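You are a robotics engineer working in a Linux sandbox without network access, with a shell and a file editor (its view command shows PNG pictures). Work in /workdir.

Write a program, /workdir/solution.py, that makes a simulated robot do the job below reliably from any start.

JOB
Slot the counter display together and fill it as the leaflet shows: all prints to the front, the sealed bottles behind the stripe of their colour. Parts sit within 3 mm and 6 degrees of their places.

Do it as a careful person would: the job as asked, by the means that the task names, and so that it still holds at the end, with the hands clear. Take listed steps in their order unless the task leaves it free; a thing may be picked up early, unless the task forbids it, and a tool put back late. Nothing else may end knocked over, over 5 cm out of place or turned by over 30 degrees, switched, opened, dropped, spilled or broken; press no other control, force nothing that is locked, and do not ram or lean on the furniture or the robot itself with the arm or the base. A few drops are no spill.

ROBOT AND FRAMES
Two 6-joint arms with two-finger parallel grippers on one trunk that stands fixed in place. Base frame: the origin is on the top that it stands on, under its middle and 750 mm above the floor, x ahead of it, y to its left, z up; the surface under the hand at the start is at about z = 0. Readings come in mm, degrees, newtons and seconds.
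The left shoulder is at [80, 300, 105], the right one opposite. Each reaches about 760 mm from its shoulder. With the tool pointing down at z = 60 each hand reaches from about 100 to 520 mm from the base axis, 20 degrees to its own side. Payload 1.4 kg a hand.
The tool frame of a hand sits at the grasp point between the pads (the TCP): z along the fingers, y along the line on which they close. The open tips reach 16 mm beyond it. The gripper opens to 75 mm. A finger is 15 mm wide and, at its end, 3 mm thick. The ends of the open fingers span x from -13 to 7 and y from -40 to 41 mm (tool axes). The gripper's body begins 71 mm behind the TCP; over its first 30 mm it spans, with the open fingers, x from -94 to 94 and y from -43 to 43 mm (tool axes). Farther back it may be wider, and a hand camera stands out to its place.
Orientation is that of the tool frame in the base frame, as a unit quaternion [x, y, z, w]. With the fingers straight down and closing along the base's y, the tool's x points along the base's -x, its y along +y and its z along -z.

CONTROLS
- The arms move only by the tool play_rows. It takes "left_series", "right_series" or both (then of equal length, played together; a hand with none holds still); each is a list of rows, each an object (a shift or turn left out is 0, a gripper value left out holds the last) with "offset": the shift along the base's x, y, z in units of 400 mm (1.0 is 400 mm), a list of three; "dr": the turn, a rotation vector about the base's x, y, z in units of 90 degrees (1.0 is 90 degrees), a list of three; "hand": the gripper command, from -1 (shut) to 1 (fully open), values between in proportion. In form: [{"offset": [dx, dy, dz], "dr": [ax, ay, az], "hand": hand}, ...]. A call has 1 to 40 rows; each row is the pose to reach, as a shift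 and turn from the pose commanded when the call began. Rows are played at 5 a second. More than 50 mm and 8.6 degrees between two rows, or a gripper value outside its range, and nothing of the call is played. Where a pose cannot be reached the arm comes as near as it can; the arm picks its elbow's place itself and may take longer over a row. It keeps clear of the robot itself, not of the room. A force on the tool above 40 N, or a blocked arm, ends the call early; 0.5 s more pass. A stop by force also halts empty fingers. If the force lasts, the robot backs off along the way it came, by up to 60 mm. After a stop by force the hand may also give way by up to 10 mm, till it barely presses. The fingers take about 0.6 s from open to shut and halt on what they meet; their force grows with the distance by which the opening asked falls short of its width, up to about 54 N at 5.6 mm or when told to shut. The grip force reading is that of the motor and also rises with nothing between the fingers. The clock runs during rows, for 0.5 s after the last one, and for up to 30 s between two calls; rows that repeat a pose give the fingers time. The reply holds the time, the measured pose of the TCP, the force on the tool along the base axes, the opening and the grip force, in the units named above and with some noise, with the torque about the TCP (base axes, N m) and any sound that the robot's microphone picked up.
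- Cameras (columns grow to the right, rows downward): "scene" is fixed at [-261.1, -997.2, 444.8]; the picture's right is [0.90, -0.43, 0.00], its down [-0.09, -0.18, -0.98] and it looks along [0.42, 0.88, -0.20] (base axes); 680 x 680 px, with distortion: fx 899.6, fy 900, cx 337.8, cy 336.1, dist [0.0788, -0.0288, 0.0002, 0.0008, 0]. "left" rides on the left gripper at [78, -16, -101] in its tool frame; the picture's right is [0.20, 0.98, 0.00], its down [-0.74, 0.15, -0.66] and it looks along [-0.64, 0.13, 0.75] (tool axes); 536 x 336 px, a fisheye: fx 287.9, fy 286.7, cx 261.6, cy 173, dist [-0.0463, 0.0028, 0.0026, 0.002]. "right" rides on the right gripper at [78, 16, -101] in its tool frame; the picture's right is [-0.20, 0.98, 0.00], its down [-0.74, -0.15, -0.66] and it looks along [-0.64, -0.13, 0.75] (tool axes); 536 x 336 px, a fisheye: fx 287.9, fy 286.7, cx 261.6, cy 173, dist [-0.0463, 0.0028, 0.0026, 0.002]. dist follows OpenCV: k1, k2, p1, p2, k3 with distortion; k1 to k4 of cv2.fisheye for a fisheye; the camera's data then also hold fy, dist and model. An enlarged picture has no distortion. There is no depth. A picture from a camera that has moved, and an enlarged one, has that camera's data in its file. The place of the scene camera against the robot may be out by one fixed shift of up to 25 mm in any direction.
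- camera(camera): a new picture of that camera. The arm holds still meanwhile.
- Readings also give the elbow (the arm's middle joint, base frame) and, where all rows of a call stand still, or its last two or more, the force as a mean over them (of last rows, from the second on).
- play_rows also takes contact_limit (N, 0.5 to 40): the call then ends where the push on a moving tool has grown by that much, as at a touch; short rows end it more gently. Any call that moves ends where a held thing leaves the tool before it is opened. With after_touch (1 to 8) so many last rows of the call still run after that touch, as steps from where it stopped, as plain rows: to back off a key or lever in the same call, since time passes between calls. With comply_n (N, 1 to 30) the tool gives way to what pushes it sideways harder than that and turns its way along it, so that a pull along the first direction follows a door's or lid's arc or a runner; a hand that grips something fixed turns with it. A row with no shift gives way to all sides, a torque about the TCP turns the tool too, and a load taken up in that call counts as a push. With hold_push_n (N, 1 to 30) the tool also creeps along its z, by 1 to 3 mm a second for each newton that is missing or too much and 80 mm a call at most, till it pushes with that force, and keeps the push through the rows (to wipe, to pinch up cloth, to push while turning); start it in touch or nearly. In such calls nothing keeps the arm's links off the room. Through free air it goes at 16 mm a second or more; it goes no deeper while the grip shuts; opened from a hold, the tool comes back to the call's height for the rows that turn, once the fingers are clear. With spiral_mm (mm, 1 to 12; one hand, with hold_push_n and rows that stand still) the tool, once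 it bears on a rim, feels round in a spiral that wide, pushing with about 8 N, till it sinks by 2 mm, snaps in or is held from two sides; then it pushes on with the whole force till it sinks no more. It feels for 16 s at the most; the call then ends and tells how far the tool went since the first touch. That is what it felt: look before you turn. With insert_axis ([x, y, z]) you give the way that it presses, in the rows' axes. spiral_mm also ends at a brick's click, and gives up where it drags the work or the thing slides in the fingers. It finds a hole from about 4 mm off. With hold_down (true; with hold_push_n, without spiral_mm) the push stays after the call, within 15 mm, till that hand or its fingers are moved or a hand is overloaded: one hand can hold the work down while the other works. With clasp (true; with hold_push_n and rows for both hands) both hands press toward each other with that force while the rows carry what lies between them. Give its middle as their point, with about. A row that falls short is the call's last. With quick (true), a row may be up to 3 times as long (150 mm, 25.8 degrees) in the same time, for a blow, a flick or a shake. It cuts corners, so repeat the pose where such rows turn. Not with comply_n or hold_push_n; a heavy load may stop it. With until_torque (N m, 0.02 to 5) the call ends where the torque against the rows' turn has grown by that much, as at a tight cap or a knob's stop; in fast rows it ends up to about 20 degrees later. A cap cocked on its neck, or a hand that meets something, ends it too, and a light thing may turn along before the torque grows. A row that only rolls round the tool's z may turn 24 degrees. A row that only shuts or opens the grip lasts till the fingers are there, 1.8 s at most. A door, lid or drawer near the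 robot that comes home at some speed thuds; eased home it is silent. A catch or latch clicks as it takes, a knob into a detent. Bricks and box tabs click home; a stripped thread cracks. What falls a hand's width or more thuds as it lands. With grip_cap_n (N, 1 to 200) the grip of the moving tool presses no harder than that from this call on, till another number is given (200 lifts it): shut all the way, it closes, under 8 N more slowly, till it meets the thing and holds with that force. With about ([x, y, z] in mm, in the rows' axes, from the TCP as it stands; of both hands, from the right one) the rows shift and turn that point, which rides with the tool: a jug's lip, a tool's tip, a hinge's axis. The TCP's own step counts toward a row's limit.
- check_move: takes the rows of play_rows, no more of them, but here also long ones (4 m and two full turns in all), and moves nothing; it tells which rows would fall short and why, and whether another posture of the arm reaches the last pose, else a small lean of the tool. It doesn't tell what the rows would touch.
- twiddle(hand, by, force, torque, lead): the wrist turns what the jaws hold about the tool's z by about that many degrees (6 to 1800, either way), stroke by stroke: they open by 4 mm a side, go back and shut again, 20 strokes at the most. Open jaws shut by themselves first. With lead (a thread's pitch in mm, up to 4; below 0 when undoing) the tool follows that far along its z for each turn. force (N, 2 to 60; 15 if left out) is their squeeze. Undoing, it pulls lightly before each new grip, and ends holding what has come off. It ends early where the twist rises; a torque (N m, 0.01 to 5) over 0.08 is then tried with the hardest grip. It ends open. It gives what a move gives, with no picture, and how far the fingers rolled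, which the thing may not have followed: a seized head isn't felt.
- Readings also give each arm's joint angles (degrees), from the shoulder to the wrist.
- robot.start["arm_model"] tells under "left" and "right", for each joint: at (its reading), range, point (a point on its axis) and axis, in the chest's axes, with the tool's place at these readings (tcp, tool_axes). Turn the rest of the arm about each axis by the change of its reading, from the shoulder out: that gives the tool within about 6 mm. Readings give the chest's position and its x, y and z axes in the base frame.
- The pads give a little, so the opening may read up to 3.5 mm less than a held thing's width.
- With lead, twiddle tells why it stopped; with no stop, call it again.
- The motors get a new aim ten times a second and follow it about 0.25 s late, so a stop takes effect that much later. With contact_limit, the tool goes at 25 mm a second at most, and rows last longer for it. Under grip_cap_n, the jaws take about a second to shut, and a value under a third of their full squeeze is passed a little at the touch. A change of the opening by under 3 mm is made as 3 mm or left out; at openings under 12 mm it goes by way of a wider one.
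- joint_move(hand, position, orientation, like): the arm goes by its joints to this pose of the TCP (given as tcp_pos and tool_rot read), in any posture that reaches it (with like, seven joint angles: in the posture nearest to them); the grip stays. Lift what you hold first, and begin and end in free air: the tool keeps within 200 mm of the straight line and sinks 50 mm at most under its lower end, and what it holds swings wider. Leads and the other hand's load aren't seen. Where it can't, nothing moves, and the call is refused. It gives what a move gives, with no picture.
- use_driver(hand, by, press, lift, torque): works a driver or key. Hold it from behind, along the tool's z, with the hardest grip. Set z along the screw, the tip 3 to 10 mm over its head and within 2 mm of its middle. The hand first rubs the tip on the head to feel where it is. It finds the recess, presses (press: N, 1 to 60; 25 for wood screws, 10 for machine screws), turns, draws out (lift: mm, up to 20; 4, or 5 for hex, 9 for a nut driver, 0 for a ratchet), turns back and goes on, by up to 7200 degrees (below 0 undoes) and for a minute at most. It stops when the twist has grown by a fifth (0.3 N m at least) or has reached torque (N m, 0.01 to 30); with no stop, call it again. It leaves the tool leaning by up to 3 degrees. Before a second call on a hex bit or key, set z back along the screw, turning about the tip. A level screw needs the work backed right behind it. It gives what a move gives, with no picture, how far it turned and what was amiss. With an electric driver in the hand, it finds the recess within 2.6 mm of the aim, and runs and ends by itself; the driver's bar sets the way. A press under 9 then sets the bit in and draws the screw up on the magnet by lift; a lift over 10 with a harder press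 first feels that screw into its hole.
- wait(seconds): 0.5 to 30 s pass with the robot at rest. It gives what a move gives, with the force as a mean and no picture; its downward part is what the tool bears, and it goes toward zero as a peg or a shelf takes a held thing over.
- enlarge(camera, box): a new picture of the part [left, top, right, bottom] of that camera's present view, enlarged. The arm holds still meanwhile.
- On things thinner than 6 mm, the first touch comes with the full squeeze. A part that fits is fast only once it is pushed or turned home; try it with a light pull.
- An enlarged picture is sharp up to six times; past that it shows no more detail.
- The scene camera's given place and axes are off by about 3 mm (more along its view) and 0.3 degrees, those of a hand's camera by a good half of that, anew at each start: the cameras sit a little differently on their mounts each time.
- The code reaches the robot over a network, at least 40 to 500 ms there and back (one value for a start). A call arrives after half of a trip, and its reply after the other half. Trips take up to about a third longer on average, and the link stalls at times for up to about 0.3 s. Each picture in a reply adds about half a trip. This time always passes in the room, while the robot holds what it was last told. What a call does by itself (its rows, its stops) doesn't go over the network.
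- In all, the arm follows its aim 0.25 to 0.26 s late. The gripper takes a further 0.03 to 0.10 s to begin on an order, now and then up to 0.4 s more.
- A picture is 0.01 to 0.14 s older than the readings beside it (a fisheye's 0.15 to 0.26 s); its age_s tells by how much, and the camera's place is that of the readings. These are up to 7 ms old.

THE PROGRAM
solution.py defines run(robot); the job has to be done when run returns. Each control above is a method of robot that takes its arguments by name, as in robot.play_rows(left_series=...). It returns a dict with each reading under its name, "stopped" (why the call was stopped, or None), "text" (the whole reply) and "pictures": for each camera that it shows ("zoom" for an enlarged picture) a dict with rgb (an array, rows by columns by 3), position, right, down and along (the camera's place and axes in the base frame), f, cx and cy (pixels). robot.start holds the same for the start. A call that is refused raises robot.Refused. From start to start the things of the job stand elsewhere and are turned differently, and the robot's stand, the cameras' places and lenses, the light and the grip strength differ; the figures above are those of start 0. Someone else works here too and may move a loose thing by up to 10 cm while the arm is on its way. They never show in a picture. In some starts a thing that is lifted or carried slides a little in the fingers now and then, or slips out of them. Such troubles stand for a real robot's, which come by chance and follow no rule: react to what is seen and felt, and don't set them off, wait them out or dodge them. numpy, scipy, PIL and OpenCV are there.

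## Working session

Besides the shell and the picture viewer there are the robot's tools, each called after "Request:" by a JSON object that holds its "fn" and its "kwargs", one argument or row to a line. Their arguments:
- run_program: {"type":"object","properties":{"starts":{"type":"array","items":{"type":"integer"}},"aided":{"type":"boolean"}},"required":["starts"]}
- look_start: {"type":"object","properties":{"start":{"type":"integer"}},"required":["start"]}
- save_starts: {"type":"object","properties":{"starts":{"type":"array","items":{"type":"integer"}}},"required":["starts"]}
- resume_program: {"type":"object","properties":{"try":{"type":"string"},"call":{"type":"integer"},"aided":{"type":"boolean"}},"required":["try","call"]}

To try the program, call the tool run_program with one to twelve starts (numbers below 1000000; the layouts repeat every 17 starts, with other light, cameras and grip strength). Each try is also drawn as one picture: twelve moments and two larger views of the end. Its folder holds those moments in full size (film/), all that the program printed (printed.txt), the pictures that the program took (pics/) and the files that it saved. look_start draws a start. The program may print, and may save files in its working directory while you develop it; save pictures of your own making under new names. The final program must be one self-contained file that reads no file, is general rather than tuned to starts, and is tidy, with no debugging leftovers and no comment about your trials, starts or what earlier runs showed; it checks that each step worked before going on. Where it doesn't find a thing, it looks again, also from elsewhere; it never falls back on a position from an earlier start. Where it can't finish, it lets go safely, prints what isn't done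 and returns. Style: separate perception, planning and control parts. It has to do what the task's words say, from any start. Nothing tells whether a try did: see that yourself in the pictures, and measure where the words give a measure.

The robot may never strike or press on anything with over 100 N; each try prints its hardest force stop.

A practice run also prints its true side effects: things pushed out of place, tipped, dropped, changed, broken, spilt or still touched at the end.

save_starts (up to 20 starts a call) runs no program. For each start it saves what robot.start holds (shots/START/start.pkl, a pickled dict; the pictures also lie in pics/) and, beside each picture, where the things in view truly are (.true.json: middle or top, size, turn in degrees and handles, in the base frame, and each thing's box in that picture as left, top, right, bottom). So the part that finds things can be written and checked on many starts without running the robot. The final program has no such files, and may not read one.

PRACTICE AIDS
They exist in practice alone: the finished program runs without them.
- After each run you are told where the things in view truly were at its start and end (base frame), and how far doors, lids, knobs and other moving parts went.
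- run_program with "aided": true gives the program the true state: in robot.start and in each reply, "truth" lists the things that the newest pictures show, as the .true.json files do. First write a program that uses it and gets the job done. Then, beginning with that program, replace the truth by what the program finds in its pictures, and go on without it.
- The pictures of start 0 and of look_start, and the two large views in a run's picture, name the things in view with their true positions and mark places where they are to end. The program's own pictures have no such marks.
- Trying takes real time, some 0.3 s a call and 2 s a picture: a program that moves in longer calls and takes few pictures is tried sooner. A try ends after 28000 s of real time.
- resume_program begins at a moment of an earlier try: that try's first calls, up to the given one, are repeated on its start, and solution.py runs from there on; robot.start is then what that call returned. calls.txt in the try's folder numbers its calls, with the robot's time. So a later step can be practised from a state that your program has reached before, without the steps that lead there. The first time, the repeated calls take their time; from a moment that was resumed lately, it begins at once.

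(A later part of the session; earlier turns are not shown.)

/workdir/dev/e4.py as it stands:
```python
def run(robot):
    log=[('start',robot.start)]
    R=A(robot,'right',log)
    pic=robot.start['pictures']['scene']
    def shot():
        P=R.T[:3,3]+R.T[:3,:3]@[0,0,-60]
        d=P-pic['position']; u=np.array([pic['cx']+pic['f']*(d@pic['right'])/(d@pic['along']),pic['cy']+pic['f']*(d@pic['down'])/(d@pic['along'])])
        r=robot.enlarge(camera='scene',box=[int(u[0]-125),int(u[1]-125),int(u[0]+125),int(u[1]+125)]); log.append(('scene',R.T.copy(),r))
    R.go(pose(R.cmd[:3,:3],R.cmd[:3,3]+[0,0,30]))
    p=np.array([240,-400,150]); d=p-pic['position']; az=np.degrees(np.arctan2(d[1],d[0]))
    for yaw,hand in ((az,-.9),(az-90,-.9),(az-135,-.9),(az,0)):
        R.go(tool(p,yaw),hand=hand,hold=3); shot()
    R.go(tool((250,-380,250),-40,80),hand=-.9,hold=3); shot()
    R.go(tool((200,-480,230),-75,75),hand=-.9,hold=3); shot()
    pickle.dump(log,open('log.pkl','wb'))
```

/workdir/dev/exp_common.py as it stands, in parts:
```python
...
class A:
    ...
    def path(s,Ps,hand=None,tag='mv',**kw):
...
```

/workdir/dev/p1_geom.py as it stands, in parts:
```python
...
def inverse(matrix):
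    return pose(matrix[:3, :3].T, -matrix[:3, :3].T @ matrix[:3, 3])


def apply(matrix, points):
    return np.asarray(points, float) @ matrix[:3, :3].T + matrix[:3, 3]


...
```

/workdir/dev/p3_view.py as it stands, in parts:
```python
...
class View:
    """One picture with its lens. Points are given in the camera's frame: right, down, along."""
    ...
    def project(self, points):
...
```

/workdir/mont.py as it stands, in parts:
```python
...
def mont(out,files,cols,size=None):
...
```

Request:
{"fn": "run_program", "kwargs": {
  "starts": [0]
}}

```text
start 0: the program crashed; ended at 4 s after 3 calls; force stops 0; side effects: none; picture: runs/007_start0/film.png
truly, at the start (base frame, mm): short divider middle [266.0, 40.0, 33.0], turned -90.0 degrees; short divider middle [300.0, 40.0, 33.0], turned -90.0 degrees; long divider middle [335.0, 40.0, 33.0], turned -90.0 degrees; striped front board middle [369.0, 40.0, 34.0], turned -90.0 degrees; sloped side board middle [403.0, 40.0, 51.0], turned -90.0 degrees; sloped side board middle [437.0, 40.0, 51.0], turned -90.0 degrees; tall sign board middle [474.0, 40.0, 101.0], turned -90.0 degrees; sealed lemon spray middle [402.0, 499.0, 64.0], turned 8.0 degrees; sealed mint spray middle [271.0, 480.0, 64.0], turned 58.0 degrees; sealed rose spray middle [346.0, 425.0, 64.0], turned 108.0 degrees; sealed lemon spray middle [281.0, 415.0, 64.0], turned 158.0 degrees; sealed mint spray middle [411.0, 434.0, 64.0], turned -152.0 degrees; sealed rose spray middle [337.0, 490.0, 64.0], turned -102.0 degrees; dust cap middle [395.0, -248.0, 112.0], turned 40.0 degrees; black spray button middle [395.0, -248.0, 113.0], slid to -0.0 (shut 0.0, open 6.0); sprayer middle [395.0, -248.0, 56.0], turned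 40.0 degrees
truly, at the end (base frame, mm): price ticket middle [234.0, 40.0, 24.0], turned -90.0 degrees; short divider middle [266.0, 40.0, 33.0], turned -90.0 degrees; short divider middle [300.0, 40.0, 33.0], turned -90.0 degrees; long divider middle [335.0, 40.0, 33.0], turned -90.0 degrees; striped front board middle [369.0, 40.0, 34.0], turned -90.0 degrees; sloped side board middle [403.0, 40.0, 51.0], turned -90.0 degrees; sloped side board middle [437.0, 40.0, 51.0], turned -90.0 degrees; tall sign board middle [474.0, 40.0, 101.0], turned -90.0 degrees; sealed lemon spray middle [402.0, 499.0, 64.0], turned 8.0 degrees; sealed mint spray middle [271.0, 480.0, 64.0], turned 58.0 degrees; sealed rose spray middle [346.0, 425.0, 64.0], turned 108.0 degrees; sealed lemon spray middle [281.0, 415.0, 64.0], turned 158.0 degrees; sealed mint spray middle [411.0, 434.0, 64.0], turned -152.0 degrees; sealed rose spray middle [337.0, 490.0, 64.0], turned -102.0 degrees; sponge middle [280.0, -360.0, 16.0]; display base middle [283.0, 240.0, 26.0], turned -90.0 degrees
truly, parts that move: black spray button slides from 0 (shut) to 6 (open) mm: -0 at the start, -0 to -0 on the way, -0 at the end
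Traceback (most recent call last):
  File "solution.py", line 87, in run
    R.go(tool(p,yaw),hand=hand,hold=3); shot()
                                        ~~~~^^
  File "solution.py", line 83, in shot
    r=robot.enlarge(camera='scene',box=[int(u[0]-125),int(u[1]-125),int(u[0]+125),int(u[1]+125)]); log.append(('scene',R.T.copy(),r))
Refused: 683 is not a number from 0 to 680
```

```bash
cd /workdir/dev; cat > t5.py <<'EOF'
from ba import *
log=pickle.load(open('/workdir/runs/007_start0/log.pkl','rb')); ims=[]
for e in log:
    if e[0]=='scene':
        v=View(e[2]['pictures']['zoom']); T=inverse(v.read_pose)@e[1]
        im=np.clip(255*(v.rgb[...,::-1]/255)**.6,0,255).astype(np.uint8).copy()
        for a in range(3):
            for s in range(-100,101,20):
                p=np.array([0,0,-71.]); p[a]+=s
                if a==2: p[2]=s-40
                u=v.project(apply(T,p)); cv2.circle(im,tuple(u.astype(int)),4 if s==0 else 2,[(0,0,255),(0,255,0),(255,0,0)][a],-1)
        ims.append(im)
sys.path.append('/workdir'); from mont import mont
mont('/workdir/v/a.png',ims,3,560)
EOF
python3 t5.py
```

```text
Traceback (most recent call last):
  File "/workdir/dev/t5.py", line 2, in <module>
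    log=pickle.load(open('/workdir/runs/007_start0/log.pkl','rb')); ims=[]
                    ~~~~^^^^^^^^^^^^^^^^^^^^^^^^^^^^^^^^^^^^^^^^^
FileNotFoundError: [Errno 2] No such file or directory: '/workdir/runs/007_start0/log.pkl'
```

View /workdir/v/a.png

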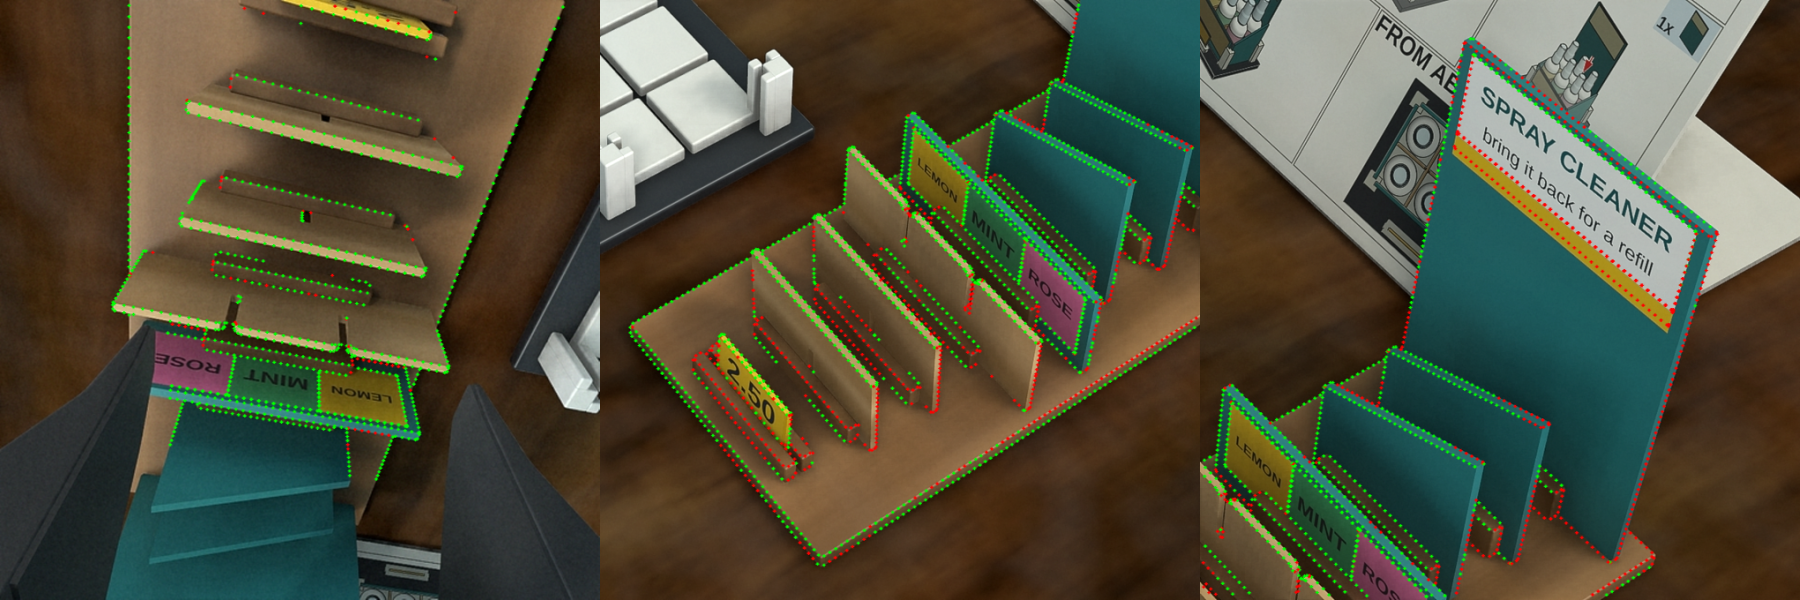

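```bash
cd /workdir; sed -i 's/        r=robot.enlarge(camera=.scene.,box/        u=np.clip(u,125,555); r=robot.enlarge(camera="scene",box/' dev/e4.py; cat dev/kin0.py dev/exp_common.py dev/e4.py > solution.py
```

```text
(no output)
```

Request:
{"fn": "run_program", "kwargs": {
  "starts": [0]
}}

```text
start 0: the program ran to its end; ended at 27 s after 13 calls; force stops 0; side effects: none; picture: runs/008_start0/film.png
truly, at the start (base frame, mm): short divider middle [266.0, 40.0, 33.0], turned -90.0 degrees; short divider middle [300.0, 40.0, 33.0], turned -90.0 degrees; long divider middle [335.0, 40.0, 33.0], turned -90.0 degrees; striped front board middle [369.0, 40.0, 34.0], turned -90.0 degrees; sloped side board middle [403.0, 40.0, 51.0], turned -90.0 degrees; sloped side board middle [437.0, 40.0, 51.0], turned -90.0 degrees; tall sign board middle [474.0, 40.0, 101.0], turned -90.0 degrees; sealed lemon spray middle [402.0, 499.0, 64.0], turned 8.0 degrees; sealed mint spray middle [271.0, 480.0, 64.0], turned 58.0 degrees; sealed rose spray middle [346.0, 425.0, 64.0], turned 108.0 degrees; sealed lemon spray middle [281.0, 415.0, 64.0], turned 158.0 degrees; sealed mint spray middle [411.0, 434.0, 64.0], turned -152.0 degrees; sealed rose spray middle [337.0, 490.0, 64.0], turned -102.0 degrees; dust cap middle [395.0, -248.0, 112.0], turned 40.0 degrees; black spray button middle [395.0, -248.0, 113.0], slid to -0.0 (shut 0.0, open 6.0); sprayer middle [395.0, -248.0, 56.0], turned 40.0 degrees
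truly, at the end (base frame, mm): price ticket middle [234.0, 40.0, 24.0], turned -90.0 degrees; short divider middle [266.0, 40.0, 33.0], turned -90.0 degrees; short divider middle [300.0, 40.0, 33.0], turned -90.0 degrees; long divider middle [335.0, 40.0, 33.0], turned -90.0 degrees; striped front board middle [369.0, 40.0, 34.0], turned -90.0 degrees; sloped side board middle [403.0, 40.0, 51.0], turned -90.0 degrees; sloped side board middle [437.0, 40.0, 51.0], turned -90.0 degrees; tall sign board middle [474.0, 40.0, 101.0], turned -90.0 degrees; sealed lemon spray middle [402.0, 499.0, 64.0], turned 8.0 degrees; sealed mint spray middle [271.0, 480.0, 64.0], turned 58.0 degrees; sealed rose spray middle [346.0, 425.0, 64.0], turned 108.0 degrees; sealed lemon spray middle [281.0, 415.0, 64.0], turned 158.0 degrees; sealed mint spray middle [411.0, 434.0, 64.0], turned -152.0 degrees; sealed rose spray middle [337.0, 490.0, 64.0], turned -102.0 degrees; display base middle [283.0, 240.0, 26.0], turned -90.0 degrees; sealed bottle tray middle [341.0, 457.0, 6.0], turned -82.0 degrees
truly, parts that move: black spray button slides from 0 (shut) to 6 (open) mm: -0 at the start, -0 to -0 on the way, -0 at the end
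```

```bash
cd /workdir/dev; sed -i 's/007_start0/008_start0/' t5.py; python3 t5.py
```

```text
(no output)
```

View /workdir/v/a.png

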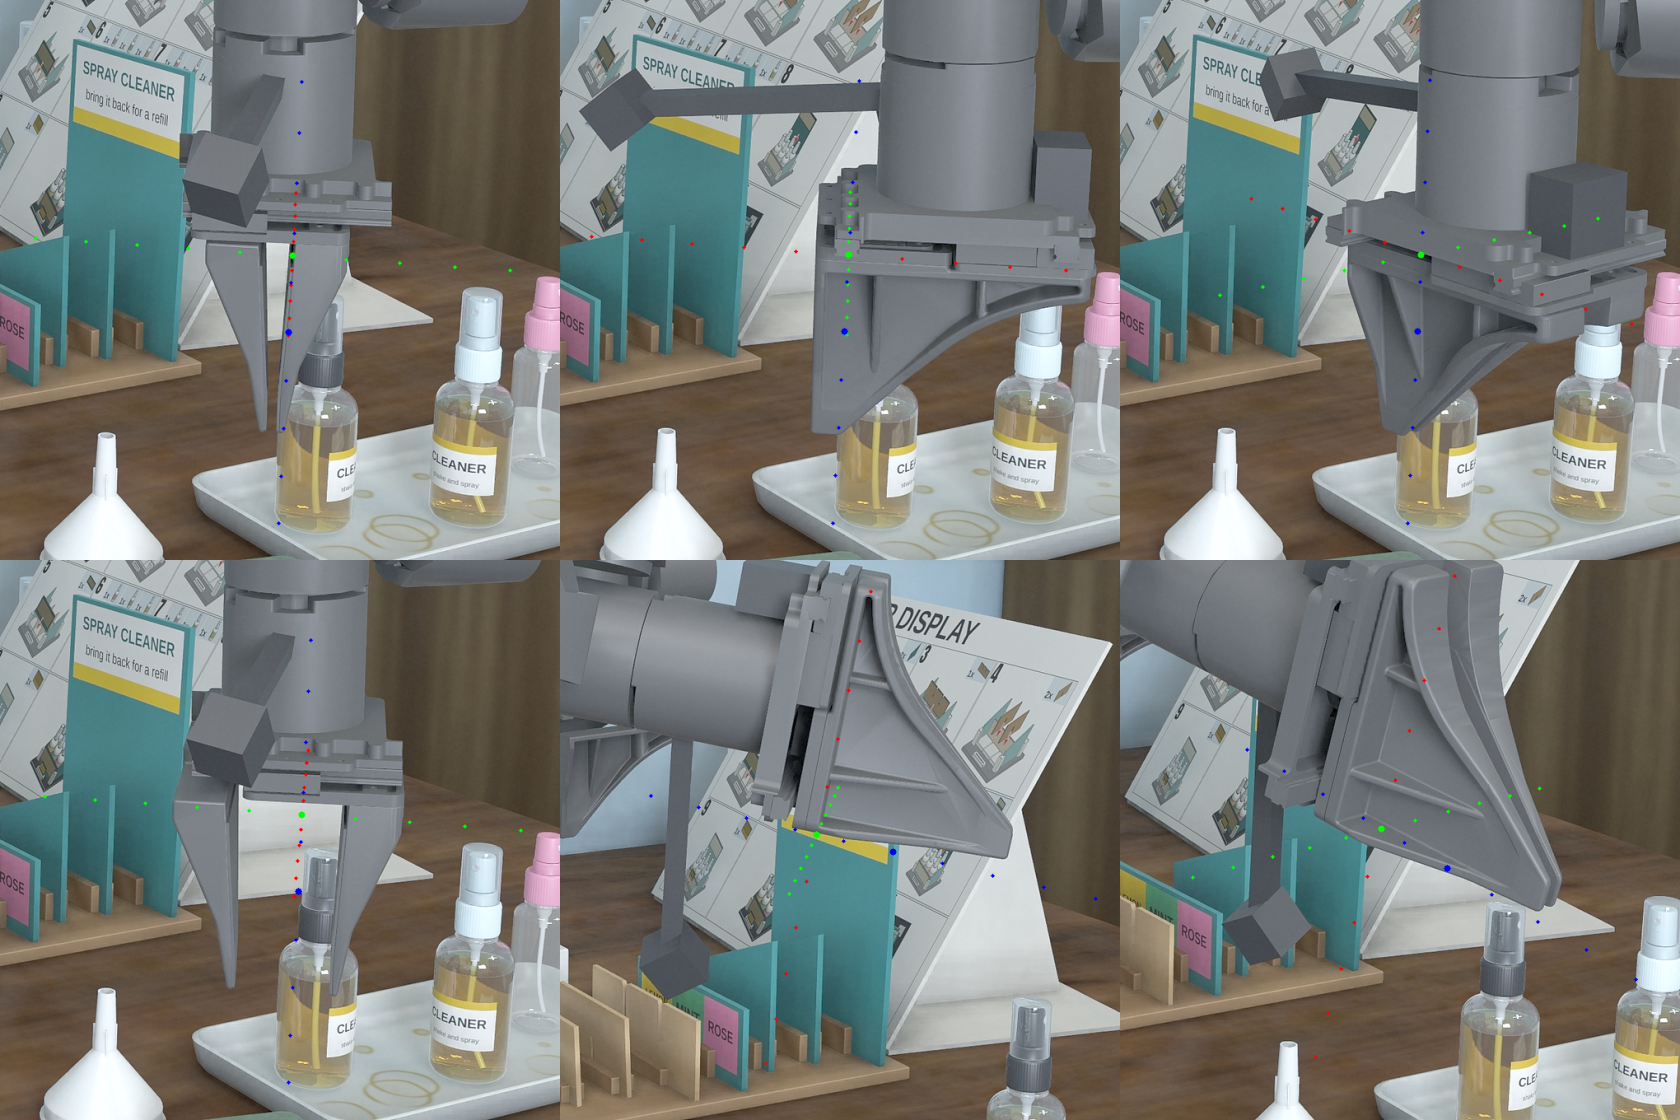

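```bash
cd /workdir; ls; ls dev runs; cat dev/p1_geom.py dev/p3_view.py dev/p4_edges.py
```

```text
dev
mont.py
pics
runs
shots
solution.py
start0
v
dev:
ba.py
baseP.pkl
baseT.pkl
basefit.py
e1.py
e2.py
e3.py
e4.py
exp_common.py
kfit.py
kin0.py
p1_geom.py
p3_view.py
p4_edges.py
rackP.pkl
rackfit.py
t1.py
t2.py
t3.py
t4.py
t5.py

runs:
002_start1
003_start2
004_start2
005_start2
005_start4
006_start1
006_start4
006_start8
007_start0
008_start0
"""Slots the counter display together and fills it, following its leaflet.

The file has four parts: geometry and the shapes of the things, perception, planning, and control.
Lengths are in mm and angles in degrees. A pose is a 4 x 4 matrix.
"""
import cv2
import numpy as np
from scipy.optimize import least_squares
from scipy.spatial import ConvexHull
from scipy.spatial.transform import Rotation

# ======================================================================================
# Geometry
# ======================================================================================

X, Y, Z = np.eye(3)


def pose(rotation=None, position=(0, 0, 0)):
    matrix = np.eye(4)
    if rotation is not None:
        matrix[:3, :3] = rotation
    matrix[:3, 3] = position
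    return matrix


def shift(x=0.0, y=0.0, z=0.0):
    return pose(None, (x, y, z))


def turn(vector):
    """Rotation matrix of a rotation vector in degrees."""
    return cv2.Rodrigues(np.radians(np.asarray(vector, float)))[0]


def turn_vector(rotation):
    return np.degrees(Rotation.from_matrix(rotation).as_rotvec())


def flat_pose(x, y, yaw, z=0.0):
    return pose(turn(Z * yaw), (x, y, z))


def yaw_of(matrix):
    return np.degrees(np.arctan2(matrix[1, 0], matrix[0, 0]))


def inverse(matrix):
    return pose(matrix[:3, :3].T, -matrix[:3, :3].T @ matrix[:3, 3])


def apply(matrix, points):
    return np.asarray(points, float) @ matrix[:3, :3].T + matrix[:3, 3]


def small_pose(six):
    return pose(turn(six[3:]), six[:3])


def six_of(matrix):
    return np.r_[matrix[:3, 3], turn_vector(matrix[:3, :3])]


def difference(goal, now):
    """Shift and turn, along the outer frame's axes, that lead from one pose to another."""
    return np.r_[goal[:3, 3] - now[:3, 3], turn_vector(goal[:3, :3] @ now[:3, :3].T)]


def moved(matrix, six):
    return pose(turn(six[3:]) @ matrix[:3, :3], matrix[:3, 3] + six[:3])


def unit(vectors):
    vectors = np.asarray(vectors, float)
    return vectors / np.maximum(np.linalg.norm(vectors, axis=-1, keepdims=True), 1e-9)


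def wrap(angle, period=360.0):
    return (angle + period / 2) % period - period / 2


def tool_pose(position, yaw=0.0, lean=0.0):
    """Fingers down, then leaned so that they point toward the heading yaw."""
    return pose(turn(Z * yaw) @ turn(-Y * lean) @ np.diag([-1.0, 1.0, -1.0]), position)


class Solid:
    """A convex solid with rounded edges: its face planes, and its edges with the faces that meet there."""

    def __init__(self, corners, colour, radius=0.0, tag=""):
        self.corners = np.asarray(corners, float)
        self.colour, self.radius, self.tag = colour, radius, tag
        planes = ConvexHull(self.corners).equations
        self.planes = planes[np.sort(np.unique(planes.round(4) + 0.0, axis=0, return_index=True)[1])]
        on_plane = np.abs(self.corners @ self.planes[:, :3].T + self.planes[:, 3]) < 1e-4
        self.edges = []
        for i in range(len(self.planes)):
            for j in range(i):
                ends = self.corners[on_plane[:, i] & on_plane[:, j]]
                if len(ends) == 2:
                    self.edges.append((ends[0], ends[1], self.planes[i, :3], self.planes[j, :3]))


def box(xs, ys, zs, colour, radius=0.0, tag=""):
    return Solid([(x, y, z) for x in xs for y in ys for z in zs], colour, radius, tag)


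class Shape:
    """A rigid group of solids, with points spread along their edges."""

    def __init__(self, solids, spacing=3.0):
        self.solids = solids
        faces = max(len(solid.planes) for solid in solids)
        self.planes = np.array([np.resize(solid.planes, (faces, 4)) for solid in solids], np.float32)
        self.colours = np.array([solid.colour for solid in solids], float)
        self.corners = np.vstack([solid.corners for solid in solids])
        rows = []
        for index, solid in enumerate(solids):
            for start, end, normal_a, normal_b in solid.edges:
                length = np.linalg.norm(end - start)
                margin = min(solid.radius + 0.7, 0.4 * length)
                count = max(2, round((length - 2 * margin) / spacing))
                for along in np.linspace(margin, length - margin, count):
                    tangent = (end - start) / length
                    rows.append(np.r_[start + along * tangent, tangent, normal_a, normal_b, solid.radius, index])
        rows = np.array(rows)
        self.points, self.tangents = rows[:, 0:3], rows[:, 3:6]
        self.normals_a, self.normals_b = rows[:, 6:9], rows[:, 9:12]
        self.radii, self.owners = rows[:, 12], rows[:, 13].astype(int)

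    def cast(self, origin, directions):
        """For each ray: the distance to the first solid met (inf if none), that solid, and the face's normal."""
        normals = self.planes[..., :3]
        height = normals @ origin.astype(np.float32) + self.planes[..., 3]
        slope = (directions.astype(np.float32) @ normals.reshape(-1, 3).T).reshape(-1, *height.shape)
        slope[np.abs(slope) < 1e-7] = 1e-7
        reach = -height / slope
        entries = np.where(slope < 0, reach, -np.inf)
        entry, leave = entries.max(axis=2), np.where(slope > 0, reach, np.inf).min(axis=2)
        entry = np.where((entry < leave) & (entry > 0), entry, np.inf)
        solid = entry.argmin(axis=1)
        rays = np.arange(len(directions))
        return entry[rays, solid], solid, normals[solid, entries[rays, solid].argmax(axis=1)]

    def outline(self, eye):
        """The edge points that face the eye, moved onto the rounding; with the side on which each looks outward."""
        sight = unit(eye - self.points)
        facing_a, facing_b = np.sum(sight * self.normals_a, 1), np.sum(sight * self.normals_b, 1)
        middle = self.normals_a + self.normals_b
        axis = self.points - middle * (self.radii / (1 + np.sum(self.normals_a * self.normals_b, 1)))[:, None]
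        across = unit(np.cross(self.tangents, sight))
        across *= np.where(np.sum(across * middle, 1) < 0, -1, 1)[:, None]
        crease = np.minimum(facing_a, facing_b) > 0.03
        points = axis + self.radii[:, None] * np.where(crease[:, None], unit(middle), across)
        return points, across, crease, np.maximum(facing_a, facing_b) > 0.03


# ======================================================================================
# Perception
# ======================================================================================

class View:
    """One picture with its lens. Points are given in the camera's frame: right, down, along."""

    def __init__(self, picture):
        self.rgb = np.asarray(picture["rgb"], np.float32)
        self.height, self.width = self.rgb.shape[:2]
        self.focal = np.array([picture["f"], picture.get("fy", picture["f"])], float)
        self.centre = np.array([picture["cx"], picture["cy"]], float)
        self.model = picture.get("model") if "dist" in picture else None
        self.dist = np.asarray(picture.get("dist", ()), float)
        axes = np.column_stack([picture["right"], picture["down"], picture["along"]])
        self.read_pose = pose(Rotation.from_matrix(axes).as_matrix(), picture["position"])
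        self.smooth = cv2.GaussianBlur(self.rgb, (0, 0), 0.7)

    def project(self, points):
        x, y, z = np.moveaxis(np.asarray(points, float), -1, 0)
        if self.model == "fisheye":
            radius = np.maximum(np.hypot(x, y), 1e-9)
            angle = np.arctan2(radius, z)
            bent = np.minimum(angle, 1.3) ** 2
            scale = angle * (1 + bent * np.polyval(self.dist[::-1], bent)) / radius
            x, y = x * scale, y * scale
        else:
            z = np.maximum(z, 1e-3)
            x, y = x / z, y / z
            if self.model is not None:
                k1, k2, p1, p2, k3 = self.dist
                r2 = np.minimum(x * x + y * y, 2.0)
                scale = 1 + r2 * (k1 + r2 * (k2 + r2 * k3))
                x, y = (x * scale + 2 * p1 * x * y + p2 * (r2 + 2 * x * x),
                        y * scale + p1 * (r2 + 2 * y * y) + 2 * p2 * x * y)
        return np.stack([x, y], -1) * self.focal + self.centre

    def contains(self, pixels, margin=2.0):
        return np.all((pixels >= margin) & (pixels <= np.array([self.width, self.height]) - 1 - margin), axis=-1)

    def sample(self, pixels, image=None):
        """Colours at an array (rows, columns, 2) of pixel places."""
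        pixels = np.clip(pixels, -10, 5000).astype(np.float32)
        return cv2.remap(self.smooth if image is None else image, pixels[..., 0], pixels[..., 1],
                         cv2.INTER_LINEAR, borderMode=cv2.BORDER_REPLICATE)


class Matches:
    """Edge points of a shape, paired with the places where a picture shows them."""

    def __init__(self, view, index, points, pixels, normals, weights, sought):
        self.view, self.index, self.points = view, index, points
        self.pixels, self.normals, self.weights, self.sought = pixels, normals, weights, sought

    def errors(self, placed):
        """How far, in pixels, each point misses its edge with the shape at that pose before the camera."""
        return np.sum((self.view.project(apply(placed, self.points)) - self.pixels) * self.normals, 1)


def trace(directions, bodies):
    """Distance and expected colour along rays from the camera, among bodies given as (shape, pose)."""
    distance = np.full(len(directions), np.inf)
    colour, shade = np.tile(np.array(TABLE, float), (len(directions), 1)), np.ones(len(directions))
    for shape, placed in bodies:
        reach, solid, normal = shape.cast(inverse(placed)[:3, 3], directions @ placed[:3, :3])
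        nearer = reach < distance
        distance[nearer], colour[nearer] = reach[nearer], shape.colours[solid[nearer]]
        shade[nearer] = np.where(normal[nearer, 2] > 0.5, 1.0, 0.7)
    return distance, colour, shade


def match_edges(view, shape, placed, others, reach, only=None):
    """Looks for the shape's visible edges within reach pixels of where they are expected."""
    points, across, crease, faces_eye = shape.outline(inverse(placed)[:3, 3])
    seen = apply(placed, points)
    pixels = view.project(seen)
    usable = faces_eye & (seen[:, 2] > 20) & view.contains(pixels, 3)
    index = np.flatnonzero(usable if only is None else usable & only)
    if len(index) == 0:
        return Matches(view, index, points[index], pixels[index], pixels[index], np.zeros(0), index)
    seen, pixels, outward = seen[index], pixels[index], across[index] @ placed[:3, :3].T
    distance = np.linalg.norm(seen, axis=1)
    gap = 0.5 * shape.radii[index, None] + 0.5
    bodies = [(shape, placed)] + list(others)
    depth_in, colour_in, shade_in = trace(unit(seen - gap * outward), bodies)
    depth_out, colour_out, shade_out = trace(unit(seen + gap * outward), bodies)
    clear = (depth_in > distance - 4) & (depth_out > distance - 4)
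    other_colour = np.abs(colour_out - colour_in).max(axis=1) > 1
    contrast = colour_out * shade_out[:, None] - colour_in * shade_in[:, None]
    step = view.project(seen + 0.2 * shape.tangents[index] @ placed[:3, :3].T) - pixels
    along = unit(step)
    normals = np.column_stack([-along[:, 1], along[:, 0]])
    normals *= np.sign(np.sum((view.project(seen + 0.2 * outward) - pixels) * normals, 1))[:, None]
    length = np.linalg.norm(step, axis=1) / 0.2 * distance / view.focal[0]
    keep = clear & (np.linalg.norm(contrast, axis=1) > 15) & (length > 0.25)
    index, pixels, along, normals = index[keep], pixels[keep], along[keep], normals[keep]
    if len(index) == 0:
        return Matches(view, index, points[index], pixels, normals, np.zeros(0), index)
    trust = np.where(other_colour[keep], 1.0, 0.4) * np.minimum(length[keep], 1.0) ** 0.5

    offsets = np.arange(-reach - 1, reach + 1.01, 0.5)
    line = pixels[:, None] + offsets[None, :, None] * normals[:, None]
    profile = sum(view.sample(line + k * along[:, None]) for k in (-1.2, 0.0, 1.2)) / 3
    rise = np.einsum("nsc,nc->ns", profile[:, 2:] - profile[:, :-2], unit(contrast[keep]))
    offsets = offsets[1:-1]
    peak = (rise[:, 1:-1] >= rise[:, :-2]) & (rise[:, 1:-1] > rise[:, 2:])
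    best = 1 + np.argmax(peak * rise[:, 1:-1] * np.exp(-0.7 * (offsets[1:-1] / reach) ** 2), axis=1)
    rows = np.arange(len(index))
    before, top, after = rise[rows, best - 1], rise[rows, best], rise[rows, best + 1]
    found = peak[rows, best - 1] & (top > 2.0)
    place = offsets[best] + 0.25 * (after - before) / np.maximum(2 * top - before - after, 1e-6)
    weights = trust * np.clip(top / 10, 0, 1)
    return Matches(view, index[found], points[index[found]], (pixels + place[:, None] * normals)[found],
                   normals[found], weights[found], index)


def solve_robustly(errors, weights, prior, start, scale, steps=4):
    """Gauss-Newton on errors(x), giving little weight to those beyond scale. Returns x and its covariance."""
    x = np.array(start, float)
    for _ in range(steps):
        now, pull = errors(x), prior(x)
        nudged = x + 1e-3 * np.eye(len(x))
        slope = np.column_stack([errors(other) - now for other in nudged]) / 1e-3
        pull_slope = np.column_stack([prior(other) - pull for other in nudged]) / 1e-3
        weight = weights ** 2 / (1 + (now / scale) ** 2) ** 2 / (2 * scale) ** 2
        normal = slope.T @ (slope * weight[:, None]) + pull_slope.T @ pull_slope
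        x -= np.linalg.solve(normal, slope.T @ (weight * now) + pull_slope.T @ pull)
    return x, np.linalg.inv(normal)
```

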